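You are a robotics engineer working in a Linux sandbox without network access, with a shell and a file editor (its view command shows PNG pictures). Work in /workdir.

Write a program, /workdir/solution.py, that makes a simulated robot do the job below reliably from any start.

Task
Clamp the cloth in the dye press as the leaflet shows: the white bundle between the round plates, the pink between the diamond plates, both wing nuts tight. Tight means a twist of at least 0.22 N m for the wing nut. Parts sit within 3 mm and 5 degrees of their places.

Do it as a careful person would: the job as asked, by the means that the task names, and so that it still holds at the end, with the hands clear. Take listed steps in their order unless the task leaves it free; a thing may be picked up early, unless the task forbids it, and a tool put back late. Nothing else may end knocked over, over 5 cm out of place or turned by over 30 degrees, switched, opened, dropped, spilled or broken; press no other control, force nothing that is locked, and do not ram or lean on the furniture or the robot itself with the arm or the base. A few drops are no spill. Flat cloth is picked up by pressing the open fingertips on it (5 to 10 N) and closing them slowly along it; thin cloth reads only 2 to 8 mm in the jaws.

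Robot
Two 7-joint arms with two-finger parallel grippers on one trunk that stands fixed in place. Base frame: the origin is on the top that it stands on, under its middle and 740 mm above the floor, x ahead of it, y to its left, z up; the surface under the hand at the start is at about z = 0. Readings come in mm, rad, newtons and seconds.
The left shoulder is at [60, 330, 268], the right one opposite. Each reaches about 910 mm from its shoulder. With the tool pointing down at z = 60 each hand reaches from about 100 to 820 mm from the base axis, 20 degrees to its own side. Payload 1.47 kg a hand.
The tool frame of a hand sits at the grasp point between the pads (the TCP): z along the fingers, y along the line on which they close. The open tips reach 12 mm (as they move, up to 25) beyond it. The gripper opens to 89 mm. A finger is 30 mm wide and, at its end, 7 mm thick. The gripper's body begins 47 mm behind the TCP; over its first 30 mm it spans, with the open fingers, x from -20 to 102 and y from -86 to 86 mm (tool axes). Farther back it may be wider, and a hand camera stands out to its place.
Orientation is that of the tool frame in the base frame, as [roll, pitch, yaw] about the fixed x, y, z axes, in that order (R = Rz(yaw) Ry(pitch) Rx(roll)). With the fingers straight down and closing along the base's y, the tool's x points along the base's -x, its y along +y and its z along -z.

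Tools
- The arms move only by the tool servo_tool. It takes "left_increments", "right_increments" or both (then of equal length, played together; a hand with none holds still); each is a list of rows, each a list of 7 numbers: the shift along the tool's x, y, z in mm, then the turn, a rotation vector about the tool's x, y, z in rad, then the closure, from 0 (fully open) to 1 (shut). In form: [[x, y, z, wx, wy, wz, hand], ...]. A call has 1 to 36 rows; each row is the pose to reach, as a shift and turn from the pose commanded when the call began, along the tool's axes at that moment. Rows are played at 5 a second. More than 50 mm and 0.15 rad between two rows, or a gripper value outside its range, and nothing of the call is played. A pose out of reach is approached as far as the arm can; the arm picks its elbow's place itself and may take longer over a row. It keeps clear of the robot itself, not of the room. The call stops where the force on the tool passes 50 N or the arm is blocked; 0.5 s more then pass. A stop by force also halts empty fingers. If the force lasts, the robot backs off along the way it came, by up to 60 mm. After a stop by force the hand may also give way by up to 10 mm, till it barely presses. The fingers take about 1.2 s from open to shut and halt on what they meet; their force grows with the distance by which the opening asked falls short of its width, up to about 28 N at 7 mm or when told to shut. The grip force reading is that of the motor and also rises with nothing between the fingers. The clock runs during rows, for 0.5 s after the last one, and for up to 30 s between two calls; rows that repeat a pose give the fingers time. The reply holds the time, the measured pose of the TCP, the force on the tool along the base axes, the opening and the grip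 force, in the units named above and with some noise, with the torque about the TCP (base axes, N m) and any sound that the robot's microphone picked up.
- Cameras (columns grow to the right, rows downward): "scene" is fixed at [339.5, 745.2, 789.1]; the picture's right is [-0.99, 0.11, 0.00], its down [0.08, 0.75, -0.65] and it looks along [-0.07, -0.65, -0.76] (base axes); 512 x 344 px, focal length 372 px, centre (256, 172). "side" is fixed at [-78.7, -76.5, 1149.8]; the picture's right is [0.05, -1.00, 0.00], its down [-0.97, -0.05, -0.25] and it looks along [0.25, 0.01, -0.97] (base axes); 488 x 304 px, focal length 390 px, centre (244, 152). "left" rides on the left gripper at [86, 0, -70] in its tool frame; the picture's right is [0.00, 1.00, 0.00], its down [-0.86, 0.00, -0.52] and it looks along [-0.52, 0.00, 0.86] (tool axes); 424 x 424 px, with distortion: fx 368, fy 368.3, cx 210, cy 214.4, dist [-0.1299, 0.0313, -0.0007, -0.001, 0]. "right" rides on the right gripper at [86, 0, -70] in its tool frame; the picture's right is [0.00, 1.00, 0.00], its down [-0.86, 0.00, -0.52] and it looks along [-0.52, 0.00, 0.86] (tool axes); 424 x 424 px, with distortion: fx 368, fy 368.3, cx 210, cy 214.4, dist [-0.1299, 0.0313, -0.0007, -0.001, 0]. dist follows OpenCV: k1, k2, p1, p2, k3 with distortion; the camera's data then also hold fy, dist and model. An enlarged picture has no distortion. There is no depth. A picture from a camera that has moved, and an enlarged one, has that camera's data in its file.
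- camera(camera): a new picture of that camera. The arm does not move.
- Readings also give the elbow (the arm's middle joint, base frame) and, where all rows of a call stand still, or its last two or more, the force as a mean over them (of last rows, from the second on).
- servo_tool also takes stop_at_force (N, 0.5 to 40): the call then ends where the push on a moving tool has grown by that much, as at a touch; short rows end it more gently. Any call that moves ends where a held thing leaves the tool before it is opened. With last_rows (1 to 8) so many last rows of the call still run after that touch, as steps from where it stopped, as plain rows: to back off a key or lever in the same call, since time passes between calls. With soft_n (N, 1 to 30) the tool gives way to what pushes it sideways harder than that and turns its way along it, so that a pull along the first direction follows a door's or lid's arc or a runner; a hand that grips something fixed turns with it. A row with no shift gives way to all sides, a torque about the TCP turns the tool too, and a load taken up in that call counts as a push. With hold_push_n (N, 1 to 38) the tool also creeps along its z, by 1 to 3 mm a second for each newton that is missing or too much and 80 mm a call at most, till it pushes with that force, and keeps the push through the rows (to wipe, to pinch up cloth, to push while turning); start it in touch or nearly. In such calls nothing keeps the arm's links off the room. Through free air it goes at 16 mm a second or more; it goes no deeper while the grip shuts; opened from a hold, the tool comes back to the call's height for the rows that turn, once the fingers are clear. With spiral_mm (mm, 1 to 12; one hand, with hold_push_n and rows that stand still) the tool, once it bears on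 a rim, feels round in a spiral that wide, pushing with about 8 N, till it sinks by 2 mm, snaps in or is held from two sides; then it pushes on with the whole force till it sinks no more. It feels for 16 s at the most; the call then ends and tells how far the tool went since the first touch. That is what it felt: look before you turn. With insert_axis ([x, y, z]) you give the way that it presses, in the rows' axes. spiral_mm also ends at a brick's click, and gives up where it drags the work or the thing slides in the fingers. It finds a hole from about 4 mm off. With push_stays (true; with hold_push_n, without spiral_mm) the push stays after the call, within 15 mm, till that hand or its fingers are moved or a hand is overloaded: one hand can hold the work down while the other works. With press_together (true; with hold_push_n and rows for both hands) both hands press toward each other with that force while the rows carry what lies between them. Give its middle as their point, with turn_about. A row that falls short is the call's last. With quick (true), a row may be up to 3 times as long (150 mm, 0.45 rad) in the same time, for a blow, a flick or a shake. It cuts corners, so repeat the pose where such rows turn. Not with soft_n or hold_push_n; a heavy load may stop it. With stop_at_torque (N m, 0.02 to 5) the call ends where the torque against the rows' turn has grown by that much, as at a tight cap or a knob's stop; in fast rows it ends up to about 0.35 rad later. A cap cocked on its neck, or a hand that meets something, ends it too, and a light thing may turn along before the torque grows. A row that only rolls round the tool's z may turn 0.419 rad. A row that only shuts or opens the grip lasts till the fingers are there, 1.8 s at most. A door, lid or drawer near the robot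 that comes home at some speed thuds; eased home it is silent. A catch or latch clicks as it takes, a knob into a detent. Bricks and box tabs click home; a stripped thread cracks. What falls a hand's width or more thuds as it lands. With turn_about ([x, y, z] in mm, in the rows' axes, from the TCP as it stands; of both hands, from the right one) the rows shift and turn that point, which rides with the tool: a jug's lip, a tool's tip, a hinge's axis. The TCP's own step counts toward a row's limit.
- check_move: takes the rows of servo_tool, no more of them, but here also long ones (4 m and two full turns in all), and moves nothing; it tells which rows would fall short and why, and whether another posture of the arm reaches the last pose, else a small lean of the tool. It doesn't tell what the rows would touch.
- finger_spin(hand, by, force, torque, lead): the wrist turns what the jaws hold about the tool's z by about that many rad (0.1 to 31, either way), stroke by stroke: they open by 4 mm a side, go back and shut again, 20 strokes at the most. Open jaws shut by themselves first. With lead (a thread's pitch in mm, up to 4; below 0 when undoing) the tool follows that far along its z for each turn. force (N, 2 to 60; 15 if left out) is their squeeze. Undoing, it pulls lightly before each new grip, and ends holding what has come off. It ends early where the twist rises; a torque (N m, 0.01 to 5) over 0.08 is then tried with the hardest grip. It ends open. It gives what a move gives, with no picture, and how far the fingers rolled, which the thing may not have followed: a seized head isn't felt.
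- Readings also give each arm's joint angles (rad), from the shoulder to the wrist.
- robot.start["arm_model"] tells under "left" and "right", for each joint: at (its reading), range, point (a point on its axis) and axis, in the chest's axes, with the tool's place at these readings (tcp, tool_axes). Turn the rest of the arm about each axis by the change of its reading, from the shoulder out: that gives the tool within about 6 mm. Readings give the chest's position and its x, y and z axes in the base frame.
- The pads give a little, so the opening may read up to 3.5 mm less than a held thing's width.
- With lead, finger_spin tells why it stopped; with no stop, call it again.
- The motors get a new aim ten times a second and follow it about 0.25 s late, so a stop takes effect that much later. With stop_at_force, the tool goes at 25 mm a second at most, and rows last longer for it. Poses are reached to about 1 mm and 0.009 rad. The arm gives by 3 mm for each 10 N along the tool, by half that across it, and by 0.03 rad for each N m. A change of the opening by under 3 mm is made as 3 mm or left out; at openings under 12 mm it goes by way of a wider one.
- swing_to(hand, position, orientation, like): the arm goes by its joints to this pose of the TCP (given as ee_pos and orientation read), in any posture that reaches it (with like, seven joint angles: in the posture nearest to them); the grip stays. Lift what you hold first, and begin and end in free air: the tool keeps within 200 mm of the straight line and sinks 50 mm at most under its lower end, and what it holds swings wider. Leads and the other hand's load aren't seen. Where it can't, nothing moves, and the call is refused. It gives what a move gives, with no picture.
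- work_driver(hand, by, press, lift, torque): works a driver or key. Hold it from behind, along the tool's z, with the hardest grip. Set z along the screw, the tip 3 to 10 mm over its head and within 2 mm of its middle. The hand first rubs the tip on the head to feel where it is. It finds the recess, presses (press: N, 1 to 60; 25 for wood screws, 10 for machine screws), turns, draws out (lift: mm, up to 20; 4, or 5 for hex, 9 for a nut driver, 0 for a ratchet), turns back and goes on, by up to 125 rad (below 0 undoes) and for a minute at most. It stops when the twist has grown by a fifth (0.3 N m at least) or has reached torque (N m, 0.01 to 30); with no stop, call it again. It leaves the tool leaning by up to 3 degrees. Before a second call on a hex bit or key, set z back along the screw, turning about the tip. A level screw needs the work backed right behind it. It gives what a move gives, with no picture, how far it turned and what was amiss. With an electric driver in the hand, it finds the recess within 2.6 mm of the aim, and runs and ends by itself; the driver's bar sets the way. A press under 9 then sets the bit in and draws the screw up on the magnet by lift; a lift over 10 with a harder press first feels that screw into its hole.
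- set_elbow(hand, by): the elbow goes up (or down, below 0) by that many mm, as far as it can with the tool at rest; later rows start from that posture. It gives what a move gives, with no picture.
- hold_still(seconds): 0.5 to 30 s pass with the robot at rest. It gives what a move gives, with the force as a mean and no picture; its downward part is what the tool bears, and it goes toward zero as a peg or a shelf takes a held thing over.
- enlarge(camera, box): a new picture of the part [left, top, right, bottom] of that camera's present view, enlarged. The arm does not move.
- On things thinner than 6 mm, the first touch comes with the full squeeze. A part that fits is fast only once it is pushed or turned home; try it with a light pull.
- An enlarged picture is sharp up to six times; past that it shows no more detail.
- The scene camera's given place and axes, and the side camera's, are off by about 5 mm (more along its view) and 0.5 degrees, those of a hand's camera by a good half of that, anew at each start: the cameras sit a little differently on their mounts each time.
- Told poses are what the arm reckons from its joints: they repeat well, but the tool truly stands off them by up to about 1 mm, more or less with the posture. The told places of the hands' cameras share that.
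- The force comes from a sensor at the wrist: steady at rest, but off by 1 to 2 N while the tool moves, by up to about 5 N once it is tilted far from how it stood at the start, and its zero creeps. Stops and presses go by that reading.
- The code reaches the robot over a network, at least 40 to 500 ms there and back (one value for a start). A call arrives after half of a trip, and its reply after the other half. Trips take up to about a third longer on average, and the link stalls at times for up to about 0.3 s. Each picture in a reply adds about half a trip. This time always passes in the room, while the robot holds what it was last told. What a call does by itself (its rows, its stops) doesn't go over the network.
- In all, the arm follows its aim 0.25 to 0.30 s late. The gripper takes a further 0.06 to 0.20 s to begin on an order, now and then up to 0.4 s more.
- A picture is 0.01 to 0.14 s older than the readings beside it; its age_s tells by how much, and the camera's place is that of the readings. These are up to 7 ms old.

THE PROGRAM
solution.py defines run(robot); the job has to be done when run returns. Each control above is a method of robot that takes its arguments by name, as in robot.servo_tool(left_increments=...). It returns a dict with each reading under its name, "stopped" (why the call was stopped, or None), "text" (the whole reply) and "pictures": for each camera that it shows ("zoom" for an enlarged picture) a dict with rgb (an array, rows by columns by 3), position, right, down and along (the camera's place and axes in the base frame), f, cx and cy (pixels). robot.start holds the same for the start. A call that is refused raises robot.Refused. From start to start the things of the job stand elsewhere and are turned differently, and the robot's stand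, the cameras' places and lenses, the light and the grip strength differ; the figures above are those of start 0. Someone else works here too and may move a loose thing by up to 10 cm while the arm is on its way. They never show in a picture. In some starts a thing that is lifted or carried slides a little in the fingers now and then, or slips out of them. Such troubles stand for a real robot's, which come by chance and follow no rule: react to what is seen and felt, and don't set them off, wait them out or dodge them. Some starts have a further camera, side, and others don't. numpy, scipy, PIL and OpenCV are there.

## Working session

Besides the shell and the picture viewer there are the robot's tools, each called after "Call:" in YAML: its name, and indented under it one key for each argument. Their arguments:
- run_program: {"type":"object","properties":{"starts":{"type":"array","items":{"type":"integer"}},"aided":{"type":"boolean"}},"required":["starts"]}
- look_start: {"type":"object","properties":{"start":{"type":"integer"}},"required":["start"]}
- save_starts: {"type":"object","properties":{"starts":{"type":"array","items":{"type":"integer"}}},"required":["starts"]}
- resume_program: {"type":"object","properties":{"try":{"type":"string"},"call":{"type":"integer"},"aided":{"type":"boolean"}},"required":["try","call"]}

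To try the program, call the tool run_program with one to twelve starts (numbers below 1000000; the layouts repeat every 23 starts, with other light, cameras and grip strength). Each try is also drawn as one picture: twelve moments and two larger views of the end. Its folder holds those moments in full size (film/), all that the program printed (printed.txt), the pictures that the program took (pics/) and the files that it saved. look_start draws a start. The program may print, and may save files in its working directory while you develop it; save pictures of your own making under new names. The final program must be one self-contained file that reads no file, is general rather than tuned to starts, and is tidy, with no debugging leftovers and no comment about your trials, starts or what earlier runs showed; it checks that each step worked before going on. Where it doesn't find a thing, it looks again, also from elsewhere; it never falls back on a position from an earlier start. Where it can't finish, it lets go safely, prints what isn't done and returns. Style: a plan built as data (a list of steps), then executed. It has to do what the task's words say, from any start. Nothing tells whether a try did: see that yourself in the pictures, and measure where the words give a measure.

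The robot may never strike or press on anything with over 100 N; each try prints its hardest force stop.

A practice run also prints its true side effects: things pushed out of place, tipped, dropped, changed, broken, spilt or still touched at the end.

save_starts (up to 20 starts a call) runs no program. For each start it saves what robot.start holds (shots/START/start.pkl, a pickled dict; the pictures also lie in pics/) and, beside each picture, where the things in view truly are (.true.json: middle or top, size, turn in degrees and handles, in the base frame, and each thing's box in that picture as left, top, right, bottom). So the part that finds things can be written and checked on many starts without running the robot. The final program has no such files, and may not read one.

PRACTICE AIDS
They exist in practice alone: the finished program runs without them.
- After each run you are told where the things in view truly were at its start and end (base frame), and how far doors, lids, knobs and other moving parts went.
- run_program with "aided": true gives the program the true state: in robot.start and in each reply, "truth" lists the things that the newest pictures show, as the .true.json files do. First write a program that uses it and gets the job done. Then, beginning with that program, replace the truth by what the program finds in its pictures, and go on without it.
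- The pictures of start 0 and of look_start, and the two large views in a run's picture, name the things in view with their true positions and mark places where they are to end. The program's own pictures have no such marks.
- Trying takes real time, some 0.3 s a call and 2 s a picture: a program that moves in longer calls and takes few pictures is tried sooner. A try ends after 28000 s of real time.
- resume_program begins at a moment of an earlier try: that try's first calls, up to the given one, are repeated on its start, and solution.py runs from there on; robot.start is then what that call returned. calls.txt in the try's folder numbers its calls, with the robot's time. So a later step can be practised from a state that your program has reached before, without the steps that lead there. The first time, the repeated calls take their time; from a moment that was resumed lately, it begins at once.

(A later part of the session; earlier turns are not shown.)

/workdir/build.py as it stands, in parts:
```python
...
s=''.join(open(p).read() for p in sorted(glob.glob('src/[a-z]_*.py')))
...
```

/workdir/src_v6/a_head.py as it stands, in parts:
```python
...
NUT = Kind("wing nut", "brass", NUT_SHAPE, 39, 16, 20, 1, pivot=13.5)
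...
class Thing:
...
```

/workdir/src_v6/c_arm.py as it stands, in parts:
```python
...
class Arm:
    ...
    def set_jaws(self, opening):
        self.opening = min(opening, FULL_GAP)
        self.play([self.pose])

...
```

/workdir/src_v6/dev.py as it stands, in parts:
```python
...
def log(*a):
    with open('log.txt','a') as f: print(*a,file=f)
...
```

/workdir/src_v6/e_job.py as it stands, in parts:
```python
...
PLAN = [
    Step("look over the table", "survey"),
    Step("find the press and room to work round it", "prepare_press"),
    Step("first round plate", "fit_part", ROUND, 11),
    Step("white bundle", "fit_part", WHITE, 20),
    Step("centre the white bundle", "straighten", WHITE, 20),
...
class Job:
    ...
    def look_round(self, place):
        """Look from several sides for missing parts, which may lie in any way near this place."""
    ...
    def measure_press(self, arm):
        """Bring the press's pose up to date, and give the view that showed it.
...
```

```bash
cd /workdir && sed -n 480,969p src/e_job.py | cut -c1-170
```

```text
                                 + self.ranked_grips(things, levelling_grips, either)
                                 + self.ranked_grips(things, shifting_grips, either)[:20]):
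            pose = grip.pose(thing)
            self.use(arm)
            if not self.can_visit(arm, approach_to(pose)):
                continue
            held = Thing(thing.kind, np.linalg.inv(hand_frame(pose)) @ thing.pose)
            places = self.handy_places(arm, held, grip.tilt - grip.tip_back, self.table.relief(without=[thing]), fitters)
            for place in islice(places, 0, 9, 3):
                if self.can_visit(arm, approach_to(pose), approach_to(place)):
                    if self.pick(arm, thing, grip):
                        self.set_down(arm, place)
                    return arm.untwist()
        if not any(map(self.drag, things)):
            self.table.forget(*things)
            raise Trouble(f"the {things[0].kind.name} is out of reach")

    def pulls(self, thing, relief):
        """Shifts that would bring a part to where it can be gripped, best first."""
        options = []
        for angle, length in product(np.arange(0, 2 * PI, PI / 6), (40, 85)):
            pull = length * turn("z", angle)[:3, 0]
            rooms = [relief.room_at(thing.points + share * pull).min() for share in (0.3, 0.5, 0.75, 1.0)]
            after = Thing(thing.kind, shift(*pull) @ thing.pose)
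            cost = min((self.grip_cost(arm, after, grip, relief, 8.0)
                        for arm, grip in product(self.arms, shifting_grips(after)[::3])), default=0.0)
            options.append((min(cost, 4) + 2 * rooms.count(0) - min(rooms[-1], 60) / 60, np.r_[pull, 0, 0]))
        return [pull for pull, in cheapest(options)]

    def touches(self, thing, pull, relief):
        """Ways to pull a part with the shut fingertips, pressed on it or held behind it; best first.

        Each is an arm, its pose just above the touch, and by how much it rises from the touch.
        """
        kind, way, options, full_relief = thing.kind, pull[:3] / np.linalg.norm(pull), [], self.table.relief()
        vain_tries = sum(distance(spot, thing.middle) < 10 for spot in self.spots_tried)
        rather_press = (vain_tries + bool(kind.pivot)) % 2
        for along in (0.0,) if kind.pivot else (-0.38, 0.0, 0.38):
            spot = apply(thing.pose, [along * kind.length, 0, kind.height / 2]) * [1, 1, 0]
            near = thing.points[np.linalg.norm(thing.points[:, :2] - spot[:2], axis=1) < kind.width * 0.6]
            on_top, behind = spot + [0, 0, near[:, 2].max()], spot + way * (((near - spot) @ way).min() - 22)
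            for (tips, rise, dislike), arm, yaw, tilt in product(((on_top, -2.2, 1), (behind, 2.0, 2 * rather_press)),
                                                                 self.arms, np.arange(0, 2 * PI, PI / 6), (0, 0.45, 0.8)):
                start = with_tips_at(np.array([*tips + [0, 0, 4], yaw, tilt]), 0.0)
                cost = self.cost(arm, approach_to(start), 0.0, full_relief)
                if cost < np.inf:
                    cost = max(cost, self.cost(arm, [start + pull / 2], 0.0, relief),
                               self.cost(arm, approach_to(start + pull), SHEDDING_OPENING, relief))
                    cost += 5 * dislike + abs(along) + tilt + max(170 - distance(start, arm.shoulder), 0) / 30
                    options.append((cost, arm, start, rise))
        return cheapest(options)

    def drag(self, thing):
        """Draw out a part that no grip gets at. False if no hand can."""
        relief = self.table.relief(without=[thing])
        ways = ((pull, *touch) for pull in self.pulls(thing, relief) for touch in self.touches(thing, pull, relief)[:8:2])
        for pull, arm, start, rise in islice(ways, 32):
            self.use(arm)
            if self.can_visit(arm, approach_to(start) + approach_to(start + pull)[::-1]):
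                log('DRAG', arm.side, thing.kind.name, np.round(start, 2), np.round(pull), rise)  #D
                far, near, _ = approach_to(start)
                arm.opening = 0.0
                self.travel(arm, far)
                self.table.forget(thing)
                self.spots_tried.append(thing.middle)
                if not (arm.feel(near, 4.0, 5.0) or arm.feel(start, 4.0, 5.0)) and arm.feel(moved(start, up=-9), 3.0, 1.2):
                    arm.feel(moved(arm.pose, up=rise) + pull, 18.0, 4.0)
                    arm.move(moved(arm.pose, up=7))
                    arm.set_jaws(SHEDDING_OPENING)
                self.withdraw(arm)
                arm.untwist()
                self.look_round(thing.middle + pull[:3])
                return True
        return False

    def recognise(self, view, thing):
        """Bring a part's pose up to date from a view. Gives how well it matches; 0 if it is no longer there."""
        pose, support = fit([view], thing.kind, thing.pose, search=4.0)
        filled, _ = likeness(view, thing.kind, pose)
        log('recognise', thing.kind.name, np.round(pose[:3, 3], 2), np.round(pose[:3, 3] - thing.pose[:3, 3], 2), round(np.degrees(heading(pose)), 1), round(support, 2), 
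        if support + filled < 1.25:
            return 0.0
        thing.pose = pose
        return (support + filled) / 2

    def close_in(self, arm, thing, grip):
        """Look at a part from afar and from near. Gives it as it is seen, or None if a new choice is needed."""
        table, kind = self.table, thing.kind

        def unchanged(other):
            return (other.kind is kind and distance(other.middle, thing.middle) < 12 and other.on_mat
                    and other.pose[:3, 2] @ thing.pose[:3, 2] > 0.95
                    and abs(wrap(grip.pose(other)[3] - grip.pose(thing)[3])) < 0.3)

        view = arm.look()
        seen = [other for other in table.note_parts(view, self.wanted())
                if other.kind is kind and distance(other.middle, thing.middle) < 12]
        if seen and unchanged(seen[0]):
            thing = seen[0]
        elif seen and seen[0].score > self.recognise(view, thing) + 0.06:     # two ways of lying can look alike
            return None
        if seen or self.recognise(view, thing):
            table.forget(*seen)
            arm.move(approach_to(grip.pose(thing))[1], 35.0)
            if self.recognise(arm.look(around(thing.middle, 22) if kind.pivot else None), thing):
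                return thing
        if kind in self.missing():
            self.look_round(thing.middle)
        for found in filter(unchanged, table.loose):
            self.travel(arm, approach_to(grip.pose(found))[0])
            table.forget(found)
            return found
        return None

    def pick(self, arm, thing, grip):
        """Take a part. False if it turns out to lie elsewhere or otherwise."""
        kind = thing.kind
        log('PICK', arm.side, kind.name, np.round(thing.middle), grip)  #D
        arm.opening = grip.opening(thing)
        self.travel(arm, approach_to(grip.pose(thing))[0])
        self.table.forget(thing)
        if thing.on_mat:
            thing = self.close_in(arm, thing, grip)
            if thing is None:
                return False
            arm.move(backed_off(grip.pose(thing), 26))
        far, near, pose = approach_to(grip.pose(thing))
        self.vain_grips.append(pose)
        if arm.feel(pose, 5.0, 5.0) and arm.frame[2, 3] > pose[2] + 3:
            raise Trouble(f"the fingers met something above the {kind.name}")
        if kind is NUT and grip.by == ENDS and thing.on_mat and not thing.upright:
            arm.feel(moved(arm.pose, up=-4), 1.5, 0.5)      # a wing tip may lie right on the mat
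        arm.set_jaws(grip.width(thing) - 10 if thing.upright and not kind.pivot else 0.0)
        arm.rest()
        log('gripped', arm.gap, round(grip.width(thing), 1), arm.reading('finger_force'), arm.reading('ft_force'))  #D
        if not max(arm.opening + 2, (grip.width(thing) - 6) * thing.on_mat) < arm.gap < grip.width(thing) + 8:
            raise Trouble(f"the fingers missed the {kind.name}")
        self.vain_grips.pop()
        arm.held = Thing(kind, np.linalg.inv(arm.frame) @ thing.pose)
        arm.held.pose[1, 3] -= arm.held.middle[1]
        if thing.on_mat:
            arm.move(near, 13.0)
            arm.move(far, 30.0)
            return True
        if grip.tip_back:
            arm.feel(levelled(arm.pose, arm.held), 8.0, 2.0)
        if arm.feel(moved(approach_to(arm.pose)[0], up=max(pose[2] - 90, 0) + 20), 8.0, 5.0):
            arm.held = None
            raise Trouble(f"the {kind.name} is caught")
        return True

    def withdraw(self, arm):
        """Draw the hand straight back to where it can travel, or failing that, to where it came down from."""
        far, near, here = approach_to(arm.pose)
        if here[2] < TRAVEL_HEIGHT - 1 and arm.play(between(here, near, 13.0) + between(near, far, 35.0)):
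            if arm.feel(arm.aloft, 8.0, 5.0):
                raise Trouble(f"the {arm.side} hand is caught")

    def let_go(self, arm):
        arm.held = None
        arm.set_jaws(max(arm.gap + 12, arm.opening) if arm.gap > arm.opening + 2 else arm.opening)

    def set_down(self, arm, place):
        log('SETDOWN', np.round(place, 2))  #D
        far, near, _ = approach_to(place)
        self.travel(arm, far)
        arm.move(moved(place, up=near[2] - place[2]), 30.0)
        if not (arm.feel(moved(place, up=4), 3.0, 5.0) or arm.feel(moved(place, up=-6), 2.5, 1.2)):
            arm.feel(moved(place, up=-60), 2.5, 2.0)
        thing = Thing(arm.held.kind, arm.frame @ arm.held.pose)
        self.table.loose.append(thing.settled())
        self.spots_tried.append(thing.middle)
        self.let_go(arm)
        if not thing.kind.pivot and abs(thing.pose[2, 1]) > 0.8:
            self.tip_over(arm, thing)
        self.withdraw(arm)

    def tip_over(self, arm, thing):
        """Nudge a part that stands on its edge between the open fingers, so that it lies down."""
        arm.move(at_height(arm.pose, max(arm.pose[2], 0.75 * thing.kind.width + tip_reach(arm.gap))))
        arm.feel(moved(arm.pose, left=arm.gap / 2 + thing.kind.height + 4), 6.0)

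    def fetch(self, step):
        """Get this step's part into a hand that can put it in its place. Gives the arm."""
        self.spots_tried = []
        for _ in range(12):
            self.working.untwist()
            self.keep_likeliest()
            if not self.table.of_kind(step.kind):
                self.search(step.kind)
            things, fitters = self.table.of_kind(step.kind), self.seats_by_arm(step)
            if not things:
                raise Trouble(f"no {step.kind.name} is to be seen")
            choice = self.direct_grip(things, fitters)
            if not fitters:
                raise Trouble("neither arm gets to the press")
            if choice is None:
                self.relay(things, fitters)
            elif self.pick(*choice):
                return choice[0]
        raise Trouble(f"the {step.kind.name} could not be taken")

    # Putting a part on the press

    def sight(self, arm, step):
        """From just beside the part's place, see how it sits in the fingers and where the nearest stud is."""
        table, kind = self.table, step.kind
        relief = table.relief(press=False)
        seatings = self.seatings(arm, step, arm.held.pose, relief)
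        asides = [(36, 0), (30, -25), (30, 25)] if kind.pivot else [(0, -36), (0, 36)]
        options = [(3 * cost + self.cost(arm, [pose], arm.gap, relief) + distance(pose, arm.pose) / 500, pose, seat)
                   for cost, seat in seatings
                   for pose in (moved(at_height(seat, TRAVEL_HEIGHT), *aside) for aside in asides)]
        for pose, seat in cheapest(options):
            if self.can_visit(arm, [pose, at_height(seat, TRAVEL_HEIGHT), seat]):
                break
        else:
            raise Trouble(f"the {kind.name} can't be brought to the press like this")
        self.travel(arm, pose)
        camera = apply(arm.frame, CAMERA_PLACE)
        stud = table.studs()[(step.stud + 1) // 2] if step.stud else min(table.studs(), key=lambda s: distance(s, camera))
        close_up = np.vstack([around(stud, 14), around(apply(arm.frame, arm.held.middle), 20)])
        view = arm.look(close_up if kind.pivot else None)
        frame = view.carrier
        along = 0.01 if kind.pivot else 5.0
        pose, _ = fit([view], kind, frame @ arm.held.pose, (along, 2, 5, 0, 0, 0.1), 8.0, frame[:3, :3])
        pose, support = fit([view], kind, pose, (along, 2, 5, 0, 0.01 * along, 0.1), 3.0, frame[:3, :3])
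        _h = np.linalg.inv(frame) @ pose; log('INHAND', kind.name, np.round(_h[:3, 3], 2), 'change', np.round(_h[:3, 3] - arm.held.pose[:3, 3], 2), np.round(Rotation.from
        if support < 0.4:
            raise Trouble(f"the {kind.name} does not sit in the fingers as it should")
        arm.held.pose = np.linalg.inv(frame) @ (centred_on_hole(view, kind, pose) if kind.holes == 2 else pose)
        if arm.held.pose[2, 3] - kind.height > tip_reach(arm.gap) - 3:
            raise Trouble(f"the {kind.name} has nearly slid out of the fingers")
        tip = find_stud(view, stud, 4.0)
        if tip is None or distance(tip, stud) > 2.5:
            return None
        table.press = shift(*(tip - stud)) @ table.press
        yaws = np.arange(0, 2 * PI, PI / 8 if kind.pivot else PI)
        poses = [hand_pose(table.press @ step.seat @ turn("z", yaw) @ np.linalg.inv(arm.held.pose)) for yaw in yaws]
        return min(poses, key=lambda pose: abs(wrap(pose[3] - arm.pose[3])))

    def lower(self, arm, step, seat):
        """Lower the held part to its place, nudging it where it catches on a stud; False if it doesn't get there."""
        kind = step.kind
        entry = seat[2] + (STUD_TOP - step.level if kind.holes else 8)
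        arm.move(at_height(seat, arm.pose[2]), 15.0)
        arm.move(at_height(seat, entry + 4), 10.0 if kind.holes else 25.0)
        arm.trim(at_height(seat, entry + 4))

        def sink():
            line = arm.pose
            for z, pace in ((entry - 6, 1.2), (seat[2] + 4, 5.0), (seat[2] - 5, 1.2)):
                if z < arm.pose[2] - 1 and arm.feel(at_height(line, z), 4.0, pace):
                    break
            log('LOWER', step.title, 'left', round(arm.frame[2, 3] - seat[2], 2), 'entry', round(arm.frame[2, 3] - entry, 2))  #D
            return at_height(line, arm.frame[2, 3])

        caught = sink()
        if kind.pivot and caught[2] > entry - 3:
            arm.feel_round()
            caught = sink()
        enough = entry - 3 if kind.pivot else seat[2] + (3 if kind.holes else 8)
        nudges = list(NUDGES) if kind.holes == 2 else []
        while caught[2] > enough and nudges:
            ahead, left, yaw = np.multiply(nudges.pop(0), 1.5 if caught[2] > entry - 3 else 0.9)
            log('NUDGE', ahead, left, yaw)  #D
            arm.follow([moved(arm.pose, up=1.5), moved(caught, ahead, left, 1.5, yaw)])
            if (reached := sink())[2] < max(caught[2] - 3, enough):
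                caught, nudges = reached, list(NUDGES)
        if caught[2] > enough:
            log('NOT IN', round(arm.frame[2, 3] - entry, 2))  #D
            arm.move(moved(caught, up=2))
            arm.move(at_height(caught, TRAVEL_HEIGHT), 8.0)
        return caught[2] <= enough

    def place(self, arm, step):
        for _ in range(4):
            seat = self.sight(arm, step)
            if seat is not None and self.lower(arm, step, seat):
                self.let_go(arm)
                return self.withdraw(arm)
            self.measure_press(arm)
        raise Trouble(f"the {step.kind.name} does not go onto the press")

    def seen_on_press(self, view, step):
        """The step's part as it is seen at its level on the press, with a pose relative to the press, or None."""
        kind, press, best = step.kind, self.table.press, None
        if kind is WASHER:
            return Thing(kind, step.seat) if washer_shows(view, press @ step.seat) else None
        seat = self.table.stacked[step].pose if step in self.table.stacked else step.seat
        for yaw in np.arange(0, PI, PI / 12 if kind is NUT else PI):
            pose, support = fit([view], kind, press @ seat @ turn("z", yaw), search=3 if kind.holes else 6)
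            if kind is WHITE:
                pose = centred_on_ends(view, kind, centred_on_edges(view, kind, pose, 5.0))
            core = (view.silhouette(kind.shape, pose) > 0) & (view.hidden == 0)
            score = support + view.colours[kind.colour][core].sum() / max(core.sum(), 1)
            if best is None or score > best.score:
                best = Thing(kind, np.linalg.inv(press) @ pose, score)
        _o = np.linalg.inv(step.seat) @ best.pose; log('INPLACE', step.title, np.round(_o[:3, 3], 2), round(np.degrees(wrap(heading(_o), PI)), 1), round(best.score, 2)); 
        return best if best.score > (0.7 if kind is NUT else 1.2) else None

    def sits_well(self, part, step):
        """Whether a part is in its place; a bundle only has to be near enough to be straightened there."""
        near = distance(part.middle, step.seat[:3, 3]) < (3.0 if step.kind.holes else 6.0)
        return near and (step.kind.holes == 1 or abs(wrap(heading(part.pose), PI)) < (0.045 if step.kind.holes else 0.15))

    def inspect(self, step):
        """Look whether the step's part sits in its place, and bring the stack up to date."""
        table = self.table
        table.stacked.pop(step, None)
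        self.done -= set(PLAN[PLAN.index(step):]) - set(table.stacked)
        part = self.seen_on_press(self.measure_press(self.working), step)
        if part and self.sits_well(part, step):
            table.stacked[step] = part
            self.done.add(step)
        elif part and not step.kind.holes:
            table.loose.append(Thing(step.kind, table.press @ part.pose))
        return step in self.done

    def fit_part(self, step):
        for thing in [thing for thing in self.table.loose if not thing.on_mat and not fitting_grips(thing)]:
            self.relay([thing])
        if step in self.table.stacked and self.inspect(step):
            return
        self.place(self.fetch(step), step)
        if not self.inspect(step):
            raise Trouble(f"the {step.kind.name} does not sit in its place")

    def straighten(self, step):
        """Look whether a bundle lies squarely in its place, and set it right between the fingers if it doesn't."""
        table, fitted = self.table, FITTING[step.kind, 0]
        cover = [part for other, part in table.stacked.items() if other.level > step.level]
        for allowed in (1.4, 1.6, 1.9, 2.4):
            if cover:
                view = self.measure_press(self.working)
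                margin = disc(2 * view.pixels_per_mm(table.press[:3, 3]))
                for part in cover:
                    view.hide(cv2.dilate(view.silhouette(part.kind.shape, table.press @ part.pose), margin))
                table.stacked[fitted] = self.seen_on_press(view, fitted) or table.stacked[fitted]
            elif not self.inspect(fitted):
                raise Trouble(f"the {step.kind.name} does not sit in its place")
            pose = table.stacked[fitted].pose
            lengthwise = 0.0 if cover else pose[0, 3]
            if max(np.hypot(lengthwise, pose[1, 3]), 40 * abs(wrap(heading(pose), PI))) < allowed + 0.3 * bool(cover):
                return
            bundle = Thing(step.kind, table.press @ fitted.seat)
            error = np.r_[lengthwise * table.press[:3, 0], 0, 0]
            ends = [Grip(yaw, ahead=BETWEEN_STUDS).pose(bundle) - error / 2 for yaw in grip_yaws(bundle)]
            log('STRAIGHTEN', np.round(pose[:2, 3], 2))  #D
            self.slide(self.sliding_hold([(end + error, end) for end in ends], step.kind), step.kind)
            table.stacked[fitted].pose = shift(pose[0, 3] - lengthwise) @ fitted.seat
        raise Trouble(f"the {step.kind.name} does not lie squarely")

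    # Tightening

    def reach_nut(self, side):
        """Bring the open fingers round a wing nut. Gives the nut, the pose where strokes begin, and their length."""
        table, fitted = self.table, FITTING[NUT, side]
        stud = apply(table.press, fitted.seat[:3, 3])
        for arm, yaw, stroke in cheapest(self.sweeps(stud, table.relief(press=False))):
            self.use(arm)
            high = np.array([*stud[:2], TRAVEL_HEIGHT, yaw, 0.0])
            low = at_height(high, NUT_SEAT + NUT_GRIP)
            if self.can_visit(arm, [high, low, moved(low, yaw=-stroke / 2), moved(low, yaw=-stroke)]):
                break
        else:
            raise Trouble("neither hand can turn the wing nut")
        arm.opening = SPIN_OPENING
        nut = self.seen_on_press(self.measure_press(arm), fitted)
        if nut is None:
            del table.stacked[fitted]
            self.done -= {step for step in PLAN if step.kind is NUT and step.stud == side}
            raise Trouble("the wing nut is not on its stud")
        table.stacked[fitted] = nut
        start = arm.unwound(np.array([*apply(table.press @ nut.pose, [0, 0, NUT_GRIP]), yaw, 0.0]))
        first = moved(start, yaw=-((start[3] - heading(table.press @ nut.pose)) % stroke))
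        self.travel(arm, at_height(first, TRAVEL_HEIGHT))
        if arm.feel(first, 4.0, 5.0):
            raise Trouble("the fingers met something above the wing nut")
        arm.trim(first)
        start[:2] = arm.pose[:2]
        return nut, start, stroke

    def turn_nut(self, arm, nut, last_yaw, torque):
        """Turn the nut until the hand has this yaw, gently once it bears.

        Gives the greatest twist that it took if that came up to the torque on the way, else 0.
        """
        idle = arm.reading("moment")[2]
        arm.set_jaws(0.0)
        if not NUT.width - 4 < arm.gap < NUT.length + 3:
            raise Trouble("the fingers missed the wing nut")
        pose, shares, reached = moved(arm.pose, up=-0.9), [0.0], False
        free = nut.pose[2, 3] - THREAD_PITCH * (pose[3] - last_yaw) / (2 * PI) > NUT_SEAT
        angle = PI if free else 0.025
        while not reached and pose[3] > last_yaw + 0.01 and len(shares) < 60:
            goal = moved(pose, yaw=-min(angle, pose[3] - last_yaw))
            stop = arm.play([pose] + between(pose, goal, 1.0, max(angle / 11, 0.03)), stop_at_torque=TIGHT_TORQUE)
            turned, pose = arm.pose[3] - pose[3], arm.pose
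            nut.pose = nut.pose @ flat_pose(0, 0, turned, THREAD_PITCH * turned / (2 * PI))
            nut.pose[2, 3] = max(nut.pose[2, 3], NUT_SEAT - 0.5)
            twist = 0.85 * TIGHT_TORQUE if stop else arm.reading("moment")[2] - idle
            shares.append(twist / torque)
            reached = not stop and any(min(shares[-count:]) > share for count, share in ((1, 1.5), (2, 1.2), (9, 0.84)))
            angle = min(3 * angle, np.interp(twist, (0.08, 0.15, 0.25, 0.36), (0.7, 0.2, 0.05, 0.009)))
            angle = 0.025 if stop else angle
            log('TORQUE', round(nut.pose[2, 3], 2), round(pose[3], 2), round(twist, 2), arm.reading('ft_force'), arm.gap, bool(stop), extra(arm.reply))  #D
        arm.set_jaws(SPIN_OPENING)
        return max(shares) * torque if reached else 0.0

    def screw(self, step):
        """Turn a wing nut stroke by stroke: down to its washer, or until it takes the torque if the step names one."""
        nut, start, stroke = self.reach_nut(step.stud)
        arm = self.working
        for _ in range(round(MOST_TURNS * 2 * PI / stroke)):
            twist = self.turn_nut(arm, nut, start[3] - stroke, step.torque or SNUG_TORQUE)
            if twist and nut.pose[2, 3] > step.level + 2.5:
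                raise Trouble("the wing nut binds before it is down")
            if twist and step.torque == TIGHT_TORQUE:
                print(f"{step.title}: tight at {twist:.2f} N m")
            if twist or not step.torque and nut.pose[2, 3] < step.level + 0.5:
                return self.withdraw(arm)
            arm.follow(between(arm.pose, at_height(start, arm.pose[2]), 1.0, 0.4)
                       + [at_height(start, nut.pose[2, 3] + NUT_GRIP)])
        raise Trouble("the wing nut does not get tight")

    # Running the plan

    def free_the_hand(self):
        """Put down what the working hand holds, and draw it back."""
        arm = self.working
        if not arm.held:
            self.let_go(arm)
        self.withdraw(arm)
        arm.untwist(in_any_case=len(self.mishaps) > 1)
        if arm.held:
            for place in islice(self.handy_places(arm, arm.held, arm.pose[4], self.table.relief()), 0, 30, 3):
                if self.can_visit(arm, approach_to(place)):
                    return self.set_down(arm, place)
            raise Trouble(f"there is no place to put the {arm.held.kind.name} down")

    def take_stock(self, step):
        """After a mishap, find what is missing. A bundle on top of the stack has to be checked again."""
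        self.free_the_hand()
        if step.action == "fit_part" and step not in self.table.stacked:
            with suppress(Trouble):     # a fallen part may hide the studs
                self.inspect(step)
        if step.action == "fit_part" and step not in self.done:
            self.done -= {PLAN[PLAN.index(top) + 1] for top in list(self.table.stacked)[-1:] if not top.kind.holes}
            visited = []
            for place in self.mishaps[::-1] + [self.table.press[:3, 3]]:
                if self.missing() and all(distance(place, other) > 90 for other in visited):
                    self.look_round(place)
                    visited.append(place)
        self.mishaps = []

    def carry_out(self, plan):
        """Do the steps in their order, trying each several times. Gives the steps that are left undone."""
        failures = dict.fromkeys(plan, 0)
        while (left := [step for step in plan if step not in self.done]) and failures[left[0]] < ATTEMPTS:
            step = left[0]
            try:
                log('STEP', step.title, len(self.mishaps), max(a.reply['clock'] for a in self.arms), round(time.process_time()), time.strftime('%X')); checkpoint(self)  #
                if self.mishaps:
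                    self.take_stock(step)
                else:
                    getattr(self, step.action)(step)
                    self.done.add(step)
            except (Trouble, self.robot.Refused) as trouble:
                log('TROUBLE', trouble)  #D
                print(f"{step.title}: {trouble}")
                failures[step] += 1
                if self.working:
                    self.mishaps.append(self.working.frame[:3, 3])
        return left

    def give_up(self):
        for action in (self.free_the_hand, self.park) if self.working else ():
            try:
                action()
            except (Trouble, self.robot.Refused) as trouble:
                print(f"giving up: {trouble}")


def run(robot):
    job = Job(robot)
    left = job.carry_out(PLAN)
    if left:
        job.give_up()
        print("Not done: " + "; ".join(step.title for step in left))
```

```bash
cd /workdir && cat src/c_arm.py | cut -c1-170; cat src/dev.py | cut -c1-200; cat build.py
```

```text
# ------------------------------------------------------------------------------------------ moving

PLAIN_POSTURE = [0.0, -0.6, 0.0, 2.2, 0.0, 1.5, 0.0]
LOWEST_ELBOW = 380.0        # while the hand is at the height at which it travels


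def between(start, goal, step, turn_step=0.13):
    """Evenly spaced hand poses after start, up to goal."""
    change = goal - start
    count = max(np.linalg.norm(change[:3]) / step, np.linalg.norm(change[3:]) / turn_step, 1.0)
    return list(np.linspace(start, goal, int(np.ceil(count)) + 1)[1:])


class Arm:
    """One arm, its gripper and its camera."""

    def __init__(self, robot, side):
        self.robot, self.side, self.shoulder = robot, side, SHOULDERS[side]
        self.outward = np.sign(self.shoulder[1])
        self.reply = robot.start
        self.aim = self.frame
        self.aloft = self.pose      # the hand's last pose above everything on the table
        self.opening = self.gap
        self.held = None
        self.other = None
        mount = np.linalg.inv(self.frame) @ camera_frame(robot.start["pictures"][side])
        mount[:3, 3] = CAMERA_PLACE
        self.camera = Camera(mount)
        self.lens = View(robot.start["pictures"][side], self.camera)

    def reading(self, name):
        return np.array(self.reply[f"{self.side}_{name}"], float)

    @property
    def gap(self):
        return float(self.reading("finger_gap"))

    @property
    def frame(self):
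        frame = shift(*self.reading("ee_pos"))
        frame[:3, :3] = Rotation.from_euler("xyz", self.reading("orientation")).as_matrix()
        return frame

    @property
    def pose(self):
        """The pose last asked for, with its yaw counted the way the wrist is wound."""
        pose = hand_pose(self.aim)
        wound = self.bearing(pose) + PI + self.outward * self.reading("joint angles")[6]
        pose[3] = wound + wrap(pose[3] - wound)
        return pose

    def wrist(self, pose):
        """Where the wrist stands for this pose, and how far its last joint is wound from the middle."""
        frame = hand_frame(pose)
        x, y, _ = apply(np.linalg.inv(frame), self.shoulder)
        wind = np.arctan2(-y, -x)
        return apply(frame, [-76 * np.cos(wind), -76 * np.sin(wind), -247]), wind

    def bearing(self, pose):
        return np.arctan2(pose[1] - self.shoulder[1], pose[0] - self.shoulder[0])

    def unwound(self, pose):
        """The same pose, with its yaw counted so that the wrist stays within its range."""
        wound = self.bearing(pose) + PI + self.wrist(pose)[1]
        return moved(pose, yaw=wound + wrap(pose[3] - wound) - pose[3])

    def strain(self, pose):
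        """0 for an easy pose, more near the arm's limits, infinite beyond them."""
        wrist, wind = self.wrist(pose)
        stretch = np.linalg.norm(wrist - self.shoulder)
        berth = min(distance(pose, self.other.shoulder), distance(wrist, self.other.shoulder),
                    distance(moved(pose, ahead=-CAMERA_PLACE[0]), self.other.shoulder) + 35)
        if not 148 < stretch < 640 or abs(wind) > 3.0 or distance(wrist, self.shoulder) < 85 or berth < 165:
            return np.inf
        excesses = (185 - stretch) / 30, (stretch - 580) / 40, (abs(wind) - 2.3) * 3, (205 - berth) / 10
        return sum(max(0, excess) for excess in excesses)

    def route(self, start, goal, level):
        """Poses that lead up to a level, across in a curve round the arm's own foot, and down to the goal."""
        goal = self.unwound(goal)
        first, last = at_height(start, max(level, start[2])), at_height(goal, max(level, goal[2]))
        nearest = min(260.0, distance(first, self.shoulder), distance(last, self.shoulder))
        corners = [start, first]
        if abs(self.bearing(first) - self.bearing(last)) > 2.0:
            corners.append(np.r_[self.shoulder[:2] + [280, 0], (first[2:] + last[2:]) / 2])
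        for pose in between(corners[-1], last, 80.0, 0.39):
            out = pose[:2] - self.shoulder[:2]
            corners.append(np.r_[self.shoulder[:2] + out * max(1.0, nearest / np.linalg.norm(out)), pose[2:]])
        corners.append(goal)
        legs = [between(a, b, 42.0) for a, b in zip(corners, corners[1:]) if not np.allclose(a, b)]
        return sum(legs, []) or [goal]

    def rows(self, poses):
        rows, last = [], np.zeros(3)
        for pose in poses:
            change = np.linalg.inv(self.aim) @ hand_frame(pose)
            vector = Rotation.from_matrix(change[:3, :3]).as_rotvec()
            other_way = vector * (1 - 2 * PI / max(np.linalg.norm(vector), 1e-9))
            last = min(vector, other_way, key=lambda v: np.linalg.norm(v - last))
            rows.append([*change[:3, 3].tolist(), *last.tolist(), float(np.clip(1 - self.opening / FULL_GAP, 0, 1))])
        return rows

    def can_follow(self, *legs):
        """Ask the robot whether the arm gets along these lists of poses without meeting itself."""
        stride = sum(map(len, legs)) // (36 - len(legs)) + 1
        poses = [pose for leg in legs for pose in leg[::-stride][::-1]]
        try:
            answer = self.robot.check_move(**{f"{self.side}_increments": self.rows(poses)})
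        except self.robot.Refused as refusal:
            log('check refused', refusal)  #D
            return False
        log('check', self.side, np.round(poses[-1], 2), answer['text'][:150])  #D
        return "fall short" not in answer["text"]

    def play(self, poses, **options):
        """Follow the poses, one a row. Gives the reason if the robot stopped on the way."""
        while poses:
            rows = np.array(self.rows(poses[:36]))
            turns = np.linalg.norm(np.diff(rows[:, 3:6], axis=0), axis=1)
            tilted = np.linalg.norm(rows[1:, 3:5], axis=1) > 0.1
            count = 1 + int(np.argmax(np.r_[tilted & (turns > 0.148), True]))
            self.reply = self.robot.servo_tool(**{f"{self.side}_increments": rows[:count].tolist()}, **options)
            self.aim = hand_frame(poses[count - 1])
            log('  play', self.side[0], self.reply['clock'], count, np.round(poses[count - 1], 2), 'err', np.round(self.frame[:3, 3] - self.aim[:3, 3], 1), 'F', self.read
            stop = self.reply["stopped"]
            slack = 4 + 0.015 * np.linalg.norm(rows[count - 1, :3]) + 0.4 * np.linalg.norm(self.reading("ft_force"))
            if not stop and not self.within(slack):
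                self.reply = self.robot.hold_still(seconds=1.0)
                stop = None if self.within(slack) else "it fell short"
            if stop or "hold_push_n" in options:
                self.other.reply = self.reply
                self.aim, self.other.aim = self.frame, self.other.frame
            self.check_hold()
            if stop:
                return stop
            if self.aim[2, 3] > TRAVEL_HEIGHT - 1:
                self.aloft = self.pose
            poses = poses[count:]
        return None

    def within(self, slack):
        """Whether the hand is this near its aim; a turn counts as it would 100 mm from the TCP."""
        miss = np.linalg.inv(self.aim) @ self.frame
        return max(np.linalg.norm(miss[:3, 3]), 100 * Rotation.from_matrix(miss[:3, :3]).magnitude()) < slack

    def check_hold(self):
        if self.held and (self.gap < min(self.opening + 1.5, 60) or "left the tool" in (self.reply["stopped"] or "")):
            kind, self.held = self.held.kind, None
            raise Trouble(f"the {kind.name} slipped out of the fingers")

    def follow(self, poses):
        stop = self.play(poses)
        if stop:
            raise Trouble(f"the {self.side} arm was stopped: {stop}")

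    def line_to(self, goal, step):
        start = self.pose
        return between(start, moved(goal, yaw=start[3] + wrap(goal[3] - start[3]) - goal[3]), step)

    def move(self, goal, step=25.0):
        self.follow(self.line_to(goal, step))

    def feel(self, goal, force, step=2.0):
        """Go straight toward the goal; True if something was touched on the way."""
        return self.play(self.line_to(goal, step), stop_at_force=force) is not None

    def untwist(self, in_any_case=False):
        """If the wrist has flipped or the elbow has drifted, go up and swing back to the plain posture."""
        joints = self.reading("joint angles")
        if not (in_any_case or abs(joints[2]) > 1.5 or abs(joints[4]) > 1.8):
            return
        log('UNTWIST', self.side, joints)  #D
        self.play(self.line_to(np.r_[self.pose[:2], 330.0, self.pose[3], 0.0], 20.0))
        if self.frame[2, 3] > TRAVEL_HEIGHT + 55:
            with suppress(self.robot.Refused):
                self.reply = self.other.reply = self.robot.swing_to(
                    hand=self.side, position=[330.0, float(self.shoulder[1]), 380.0], orientation=[PI, 0.0, 0.0],
                    like=PLAIN_POSTURE)
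                self.aim, self.other.aim = self.frame, self.other.frame
        log('UNTWISTED', self.reading("joint angles"), self.reply['stopped'])  #D

    def raise_elbow(self):
        """Bring up an elbow that has sunk, so that the forearm stays above the things on the table."""
        lack = LOWEST_ELBOW - self.reading("elbow")[2]
        if lack > 0:
            log('ELBOW', self.side, self.reading("elbow"), self.reading("joint angles"), self.reading("ee_pos"))  #D
            with suppress(self.robot.Refused):
                self.reply = self.robot.set_elbow(hand=self.side, by=round(lack) + 50)
            log('ELBOW UP', self.reading("elbow"), self.reading("joint angles"), self.reading("ee_pos"), self.reply['stopped'])  #D

    def set_jaws(self, opening):
        self.opening = min(opening, FULL_GAP)
        self.play([self.pose])

    def feel_round(self):
        """Press the held part on a stud's tip and circle until the hole takes it."""
        self.play([self.pose] * 3, hold_push_n=5.0, spiral_mm=4.0)
        log('SPIRAL', self.reply['stopped'], extra(self.reply))  #D

    def rest(self):
        self.reply = self.robot.hold_still(seconds=0.5)
        self.check_hold()

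    def trim(self, goal):
        """In free air, take out what the hand still misses of the goal."""
        for _ in range(3):
            self.rest()
            miss = goal - hand_pose(self.frame)
            miss[3] = wrap(miss[3])
            if np.hypot(miss[0], miss[1]) < 0.3 and abs(miss[3]) < 0.004:
                return
            self.move(self.pose + miss * [0.8, 0.8, 0, 0.8, 0])

    def look(self, points=None):
        """A view from the hand's camera, enlarged round the given points if there are any."""
        self.rest()
        if not self.within(1.6):
            self.aim = self.frame
        if points is None:
            picture = self.robot.camera(camera=self.side)["pictures"][self.side]
        else:
            pixels = self.lens.project(apply(np.linalg.inv(self.frame), points))
            limits = np.array(self.lens.size[::-1])
            size = int(np.clip(np.ptp(pixels, axis=0).max(), 72, limits.min()))
            left, top = np.clip((pixels.min(0) + pixels.max(0) - size) / 2, 0, limits - size).astype(int).tolist()
            picture = self.robot.enlarge(camera=self.side, box=[left, top, left + size, top + size])["pictures"]["zoom"]
        view = View(picture, self.camera, self.frame, self.gap)
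        if points is None and len(self.camera.grid_sightings) < 10:
            self.camera.calibrate(view)
        keep(self, picture, view)  #D
        return view


import pickle, time
np.set_printoptions(suppress=True, linewidth=250)
_n=[0,0]
def log(*a):
    with open('log.txt','a') as f: print(*a,file=f)
def keep(arm,picture,view):
    _n[0]+=1; view.n=_n[0]
    pic=dict(picture); pic['rgb']=cv2.imencode('.png',np.asarray(pic['rgb']))[1].tobytes()
    pickle.dump(dict(side=arm.side,pic=pic,frame=arm.frame,gap=arm.gap,mount=arm.camera.mount,told=arm.camera.told_mount,mat=list(arm.camera.mat_colours),truth=arm.reply.get('truth')),open('v%03d.pkl'
    log('VIEW',_n[0],arm.side,arm.reply['clock'])
def draw(view,name,points):
    im=cv2.resize(np.clip(view.rgb,0,255).astype(np.uint8)[...,::-1],None,fx=2,fy=2,interpolation=cv2.INTER_CUBIC)
    for u,v in view.project(points):
        if abs(u)<3000 and abs(v)<3000: cv2.circle(im,(int(round(2*u+.5)),int(round(2*v+.5))),1,(0,0,255) if name=='stud' else (255,255,0),-1)
    _n[1]+=1
    cv2.imwrite('d%03d_%03d_%s.jpg'%(getattr(view,'n',0),_n[1],name.replace(' ','_')),im)


import io, zlib, base64
_KINDS=[BASE,ROUND,DIAMOND,WHITE,PINK,BAR,WASHER,NUT]
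def checkpoint(job):
    class P(pickle.Pickler):
        def persistent_id(s,o):
            if isinstance(o,Kind): return ('kind',o.name)
            if isinstance(o,Step): return ('step',o.title)
            if o is job.robot: return ('robot',0)
            if isinstance(o,type) and o.__name__ in globals() and globals()[o.__name__] is o and o.__module__==Job.__module__: return ('class',o.__name__)
            if isinstance(o,np.ndarray) and o.dtype==np.float32 and o.shape[:2]==(424,424): return ('reply',0)
            if isinstance(o,dict) and 'clock' in o: return ('reply',0)
    b=io.BytesIO(); P(b,2).dump(job)
    open('state_%.1f.z'%max(a.reply['clock'] for a in job.arms),'wb').write(zlib.compress(b.getvalue(),1))
def restore(robot,blob):
    class U(pickle.Unpickler):
        def persistent_load(s,p):
            t,n=p
            if t=='kind': return next(k for k in _KINDS if k.name==n)
            if t=='step': return next((k for k in PLAN if k.title==n),None)
            return robot if t=='robot' else globals()[n] if t=='class' else robot.start
    return U(io.BytesIO(zlib.decompress(blob))).load()
def extra(reply):
    return ' | '.join(l for l in reply['text'].splitlines() if not l.startswith(('clock','left_','right_','chest','stopped in row','left joints','right joints')))[:200]
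import sys,re,glob,base64,os
mode=sys.argv[1]
s=''.join(open(p).read() for p in sorted(glob.glob('src/[a-z]_*.py')))
if mode=='final':
    s=''.join(l for l in s.splitlines(True) if not l.rstrip().endswith('#D'))
    s=s.replace('except self.robot.Refused as refusal:\n            return False','except self.robot.Refused:\n            return False')
else: s+='\n\n'+open('src/dev.py').read()
if mode=='resume':   # build.py resume RUNDIR CLOCK [extra.py]
    d,clock=sys.argv[2:4]
    s=s.replace('job = Job(robot)','job = restore(robot, base64.b64decode(_STATE))')
    s+='\n_STATE=%r\n'%base64.b64encode(open('runs/%s/state_%s.z'%(d,clock),'rb').read())
    print([l.strip() for l in open('runs/%s/calls.txt'%d) if re.match(r'\d+ [\d.]+ s',l) and abs(float(l.split()[1])-float(clock))<1.2])
for p in sys.argv[2:]:
    if p.endswith('.py'): s+='\n'+open(p).read()
open('solution.py','w').write(s); compile(s,'solution.py','exec'); print(len(s.splitlines()),'lines',len(s),'bytes')
```

```bash
cd /workdir && cat tmp/upto15.py && cat > tmp/few.py <<'E'
ATTEMPTS = 2
E
python3 build.py dev tmp/few.py && sed -n 700,790p runs/039_start125/calls.txt | awk '{printf "%s:%s:%s ", $1,$2,$4}'
```

```text
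_co=Job.carry_out
Job.carry_out=lambda s,plan:_co(s,plan[:15]) and []
2316 lines 119085 bytes
700:935.6:servo_tool 701:937.6:servo_tool 702:939.5:servo_tool 703:940.8:servo_tool 704:942.7:servo_tool 705:943.1:check_move 706:944.4:check_move 707:949.5:servo_tool 708:949.6:check_move 709:951.0:check_move 710:951.8:servo_tool 711:951.9:check_move 712:952.1:check_move 713:952.2:check_move 714:957.6:servo_tool 715:958.6:hold_still 716:958.7:camera 717:960.5:servo_tool 718:961.6:hold_still 719:961.6:enlarge 720:963.3:servo_tool 721:965.1:servo_tool 722:966.3:servo_tool 723:967.3:hold_still 724:968.5:servo_tool 725:969.9:servo_tool 726:970.1:check_move 727:971.9:servo_tool 728:973.4:servo_tool 729:975.4:servo_tool 730:977.2:servo_tool 731:978.5:servo_tool 732:980.4:servo_tool 733:982.8:servo_tool 734:986.4:swing_to 735:986.7:check_move 736:988.1:check_move 737:989.4:check_move 738:992.2:servo_tool 739:992.3:check_move 740:993.5:check_move 741:994.3:servo_tool 742:994.4:check_move 743:994.6:check_move 744:994.8:check_move 745:999.5:servo_tool 746:1000.6:hold_still 747:1000.6:camera 748:1002.1:servo_tool 749:1003.2:hold_still 750:1003.2:enlarge 751:1004.1:servo_tool 752:1005.9:servo_tool 753:1007.1:servo_tool 754:1008.2:hold_still 755:1009.4:servo_tool 756:1010.8:servo_tool 757:1010.9:check_move 758:1012.3:servo_tool 759:1013.7:servo_tool 760:1015.7:servo_tool 761:1017.4:servo_tool 762:1018.7:servo_tool 763:1020.7:servo_tool 764:1021.0:check_move 765:1022.2:check_move 766:1026.8:servo_tool 767:1026.9:check_move 768:1028.2:check_move 769:1029.0:servo_tool 770:1029.1:check_move 771:1029.4:check_move 772:1029.5:check_move 773:1034.6:servo_tool 774:1035.7:hold_still 775:1035.8:camera 776:1037.2:servo_tool 777:1038.3:hold_still 778:1038.4:enlarge 779:1039.3:servo_tool 780:1041.0:servo_tool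 781:1042.5:servo_tool 782:1043.5:hold_still 783:1044.7:servo_tool 784:1046.3:servo_tool 785:1046.4:check_move 786:1049.4:servo_tool 787:1050.8:servo_tool 788:1052.8:servo_tool 789:1054.6:servo_tool 790:1055.9:servo_tool 
```

Call:
run_program:
  starts: [125]

```text
start 125: the program ran to its end; ended at 480 s after 337 calls; force stops 0; side effects: none; picture: runs/040_start125/film.png
truly, at the start (base frame, mm): dye press base middle [178.0, -147.0, 59.0], turned -176.0 degrees; round plate middle [144.0, 14.0, 5.0], turned -67.0 degrees; white cloth bundle middle [208.0, 204.0, 9.0], turned 23.0 degrees; round plate middle [269.0, 7.0, 5.0], turned -72.0 degrees; diamond plate middle [171.0, -348.0, 5.0], turned -70.0 degrees; pink cloth bundle middle [183.0, -499.0, 9.0], turned -52.0 degrees; diamond plate middle [284.0, -401.0, 5.0], turned -95.0 degrees; clamp bar middle [407.0, -345.0, 6.0], turned 117.0 degrees; thick washer middle [311.0, -109.0, 4.0], turned 68.0 degrees; thick washer middle [391.0, 55.0, 4.0], turned 28.0 degrees; wing nut middle [397.0, -203.0, 10.0], turned 16.0 degrees; wing nut middle [315.0, -183.0, 8.0], turned 144.0 degrees; leaflet middle [589.0, -173.0, 133.0], turned -87.0 degrees; sealed dye tub middle [515.0, 180.0, 42.0], turned -101.0 degrees; sealed dye tub middle [515.0, -580.0, 42.0], turned -74.0 degrees; sealed dye tub middle [355.0, -750.0, 42.0], turned -83.0 degrees
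truly, at the end (base frame, mm): dye press base middle [213.0, -145.0, 59.0], turned -174.0 degrees; round plate middle [180.0, 2.0, 5.0], turned -33.0 degrees; white cloth bundle middle [213.0, -146.0, 29.0], turned 6.0 degrees; round plate middle [213.0, -145.0, 16.0], turned 6.0 degrees; diamond plate middle [171.0, -348.0, 5.0], turned -70.0 degrees; pink cloth bundle middle [183.0, -499.0, 9.0], turned -52.0 degrees; diamond plate middle [284.0, -401.0, 5.0], turned -95.0 degrees; clamp bar middle [407.0, -345.0, 6.0], turned 117.0 degrees; thick washer middle [340.0, 139.0, 4.0], turned 60.0 degrees; thick washer middle [391.0, 55.0, 4.0], turned 28.0 degrees; wing nut middle [397.0, -203.0, 10.0], turned 16.0 degrees; wing nut middle [384.0, 216.0, 10.0], turned -151.0 degrees; sealed dye tub middle [355.0, -750.0, 42.0], turned -83.0 degrees; sealed dye tub middle [515.0, -580.0, 42.0], turned -74.0 degrees
second round plate: the round plate slipped out of the fingers
second round plate: the round plate slipped out of the fingers
Not done: second round plate; first diamond plate; see that the white bundle has stayed; pink bundle; centre the pink bundle; second diamond plate; clamp bar; see that the pink bundle has stayed; first washer; second washer; put on the first wing nut; put on the second wing nut; run the first wing nut down; run the second wing nut down; tighten the first wing nut; tighten the second wing nut; leave the press where it stood; move the hands clear
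```

```bash
cd /workdir && cp tmp/final_v6.py solution.py; paste <(grep -E "camera|enlarge" runs/039_start125/calls.txt) <(ls runs/039_start125/pics | grep png | sort -n | tail -n +5) | sed -n 80,100p; ls runs/040_start125/state*; sed -n 640,700p runs/039_start125/calls.txt | awk '{printf "%s:%s:%s ", $1,$2,$4}'
```

```text
597 788.9 s camera	644_right.png
610 814.0 s enlarge	657_zoom.png
624 831.4 s enlarge	672_zoom.png
630 836.4 s camera	678_right.png
633 839.1 s enlarge	681_zoom.png
648 854.1 s enlarge	696_zoom.png
652 860.7 s camera	700_right.png
656 865.9 s camera	704_right.png
660 871.1 s camera	708_right.png
664 876.3 s camera	713_right.png
669 892.6 s camera	718_right.png
673 897.8 s camera	722_right.png
677 903.0 s camera	726_right.png
681 908.2 s camera	730_right.png
688 921.5 s camera	738_right.png
691 924.2 s enlarge	741_zoom.png
716 958.7 s camera	766_right.png
719 961.6 s enlarge	769_zoom.png
747 1000.6 s camera	798_right.png
750 1003.2 s enlarge	801_zoom.png
775 1035.8 s camera	827_right.png
runs/040_start125/state_0.0.z
runs/040_start125/state_252.0.z
runs/040_start125/state_295.1.z
runs/040_start125/state_342.2.z
runs/040_start125/state_375.9.z
runs/040_start125/state_391.1.z
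runs/040_start125/state_418.1.z
runs/040_start125/state_426.7.z
runs/040_start125/state_70.9.z
640:847.7:check_move 641:847.8:check_move 642:849.5:servo_tool 643:850.3:servo_tool 644:851.3:servo_tool 645:851.6:check_move 646:853.0:servo_tool 647:854.1:hold_still 648:854.1:enlarge 649:854.7:check_move 650:859.5:servo_tool 651:860.6:hold_still 652:860.7:camera 653:861.2:check_move 654:864.8:servo_tool 655:865.9:hold_still 656:865.9:camera 657:866.4:check_move 658:870.0:servo_tool 659:871.1:hold_still 660:871.1:camera 661:871.6:check_move 662:875.2:servo_tool 663:876.3:hold_still 664:876.3:camera 665:882.4:check_move 666:890.2:servo_tool 667:891.4:servo_tool 668:892.5:hold_still 669:892.6:camera 670:893.0:check_move 671:896.6:servo_tool 672:897.7:hold_still 673:897.8:camera 674:898.2:check_move 675:901.8:servo_tool 676:902.9:hold_still 677:903.0:camera 678:903.4:check_move 679:907.0:servo_tool 680:908.1:hold_still 681:908.2:camera 682:913.8:check_move 683:915.1:check_move 684:915.3:check_move 685:915.4:check_move 686:920.4:servo_tool 687:921.4:hold_still 688:921.5:camera 689:923.0:servo_tool 690:924.1:hold_still 691:924.2:enlarge 692:925.0:servo_tool 693:926.8:servo_tool 694:928.0:servo_tool 695:929.1:hold_still 696:930.3:servo_tool 697:931.7:servo_tool 698:931.8:check_move 699:934.2:servo_tool 700:935.6:servo_tool 
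```

```bash
cd /workdir && cat > tmp/p125.py <<'E'
ATTEMPTS = 1
_co=Job.carry_out
def _patched(s,plan):
    for a in s.arms:
        a.reply=s.robot.start; a.aim=a.frame; a.opening=a.gap; a.held=None; a.aloft=a.pose
    s.working=s.arms[1]
    s.done=set(PLAN[:14])
    s.table.stacked={p:Thing(p.kind,p.seat) for p in PLAN[:14] if p.action=='fit_part'}
    s.table.loose=[t for t in s.table.loose if t.kind is NUT]
    s.mishaps=[]; s.vain_grips=[]
    s.working.set_jaws(52)
    s.measure_press(s.working)
    s.look_round(s.table.press[:3,3])
    return _co(s,plan[:15]) and []
Job.carry_out=_patched
_rg=Job.ranked_grips
def _rg2(s,things,grips,c):
    r=_rg(s,things,grips,c); log('RANKED',grips.__name__,len(r),[(np.round(t.middle,1),round(t.pitch,3),t.on_mat,len(grips(t))) for t in things]); return r
Job.ranked_grips=_rg2
E
python3 build.py resume 040_start125 342.2 tmp/p125.py
```

```text
['229 341.1 s servo_tool', '230 342.2 s hold_still', '231 342.3 s enlarge', '232 342.8 s check_move']
2336 lines 817498 bytes
```

Call:
resume_program:
  try: "039_start125"
  call: 648

```text
start 125: the program ran to its end; ended at 923 s after 47 calls; force stops 0; side effects: none; picture: runs/041_start125/film.png
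truly, at the start (base frame, mm): dye press base middle [178.0, -147.0, 59.0], turned -176.0 degrees; round plate middle [144.0, 14.0, 5.0], turned -67.0 degrees; white cloth bundle middle [208.0, 204.0, 9.0], turned 23.0 degrees; round plate middle [269.0, 7.0, 5.0], turned -72.0 degrees; diamond plate middle [171.0, -348.0, 5.0], turned -70.0 degrees; pink cloth bundle middle [183.0, -499.0, 9.0], turned -52.0 degrees; diamond plate middle [284.0, -401.0, 5.0], turned -95.0 degrees; clamp bar middle [407.0, -345.0, 6.0], turned 117.0 degrees; thick washer middle [311.0, -109.0, 4.0], turned 68.0 degrees; thick washer middle [391.0, 55.0, 4.0], turned 28.0 degrees; wing nut middle [397.0, -203.0, 10.0], turned 16.0 degrees; wing nut middle [315.0, -183.0, 8.0], turned 144.0 degrees; leaflet middle [589.0, -173.0, 133.0], turned -87.0 degrees; sealed dye tub middle [515.0, 180.0, 42.0], turned -101.0 degrees; sealed dye tub middle [515.0, -580.0, 42.0], turned -74.0 degrees; sealed dye tub middle [355.0, -750.0, 42.0], turned -83.0 degrees
truly, at the end (base frame, mm): dye press base middle [213.0, -145.0, 59.0], turned -174.0 degrees; round plate middle [213.0, -144.0, 42.0], turned 6.0 degrees; white cloth bundle middle [213.0, -145.0, 29.0], turned 7.0 degrees; round plate middle [212.0, -144.0, 15.0], turned 6.0 degrees; diamond plate middle [213.0, -145.0, 78.0], turned 7.0 degrees; pink cloth bundle middle [212.0, -145.0, 65.0], turned 7.0 degrees; diamond plate middle [213.0, -145.0, 51.0], turned 6.0 degrees; clamp bar middle [214.0, -145.0, 89.0], turned -174.0 degrees; thick washer middle [306.0, 20.0, 11.0], turned 30.0 degrees; thick washer middle [145.0, -153.0, 99.0], turned 73.0 degrees; wing nut middle [397.0, -203.0, 10.0], turned 16.0 degrees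; wing nut middle [382.0, 216.0, 10.0], turned -149.0 degrees; sealed dye tub middle [355.0, -750.0, 42.0], turned -83.0 degrees; sealed dye tub middle [355.0, 350.0, 42.0], turned -110.0 degrees; sealed dye tub middle [515.0, 180.0, 42.0], turned -101.0 degrees; sealed dye tub middle [515.0, -580.0, 42.0], turned -74.0 degrees
second washer: the washer is out of reach
```

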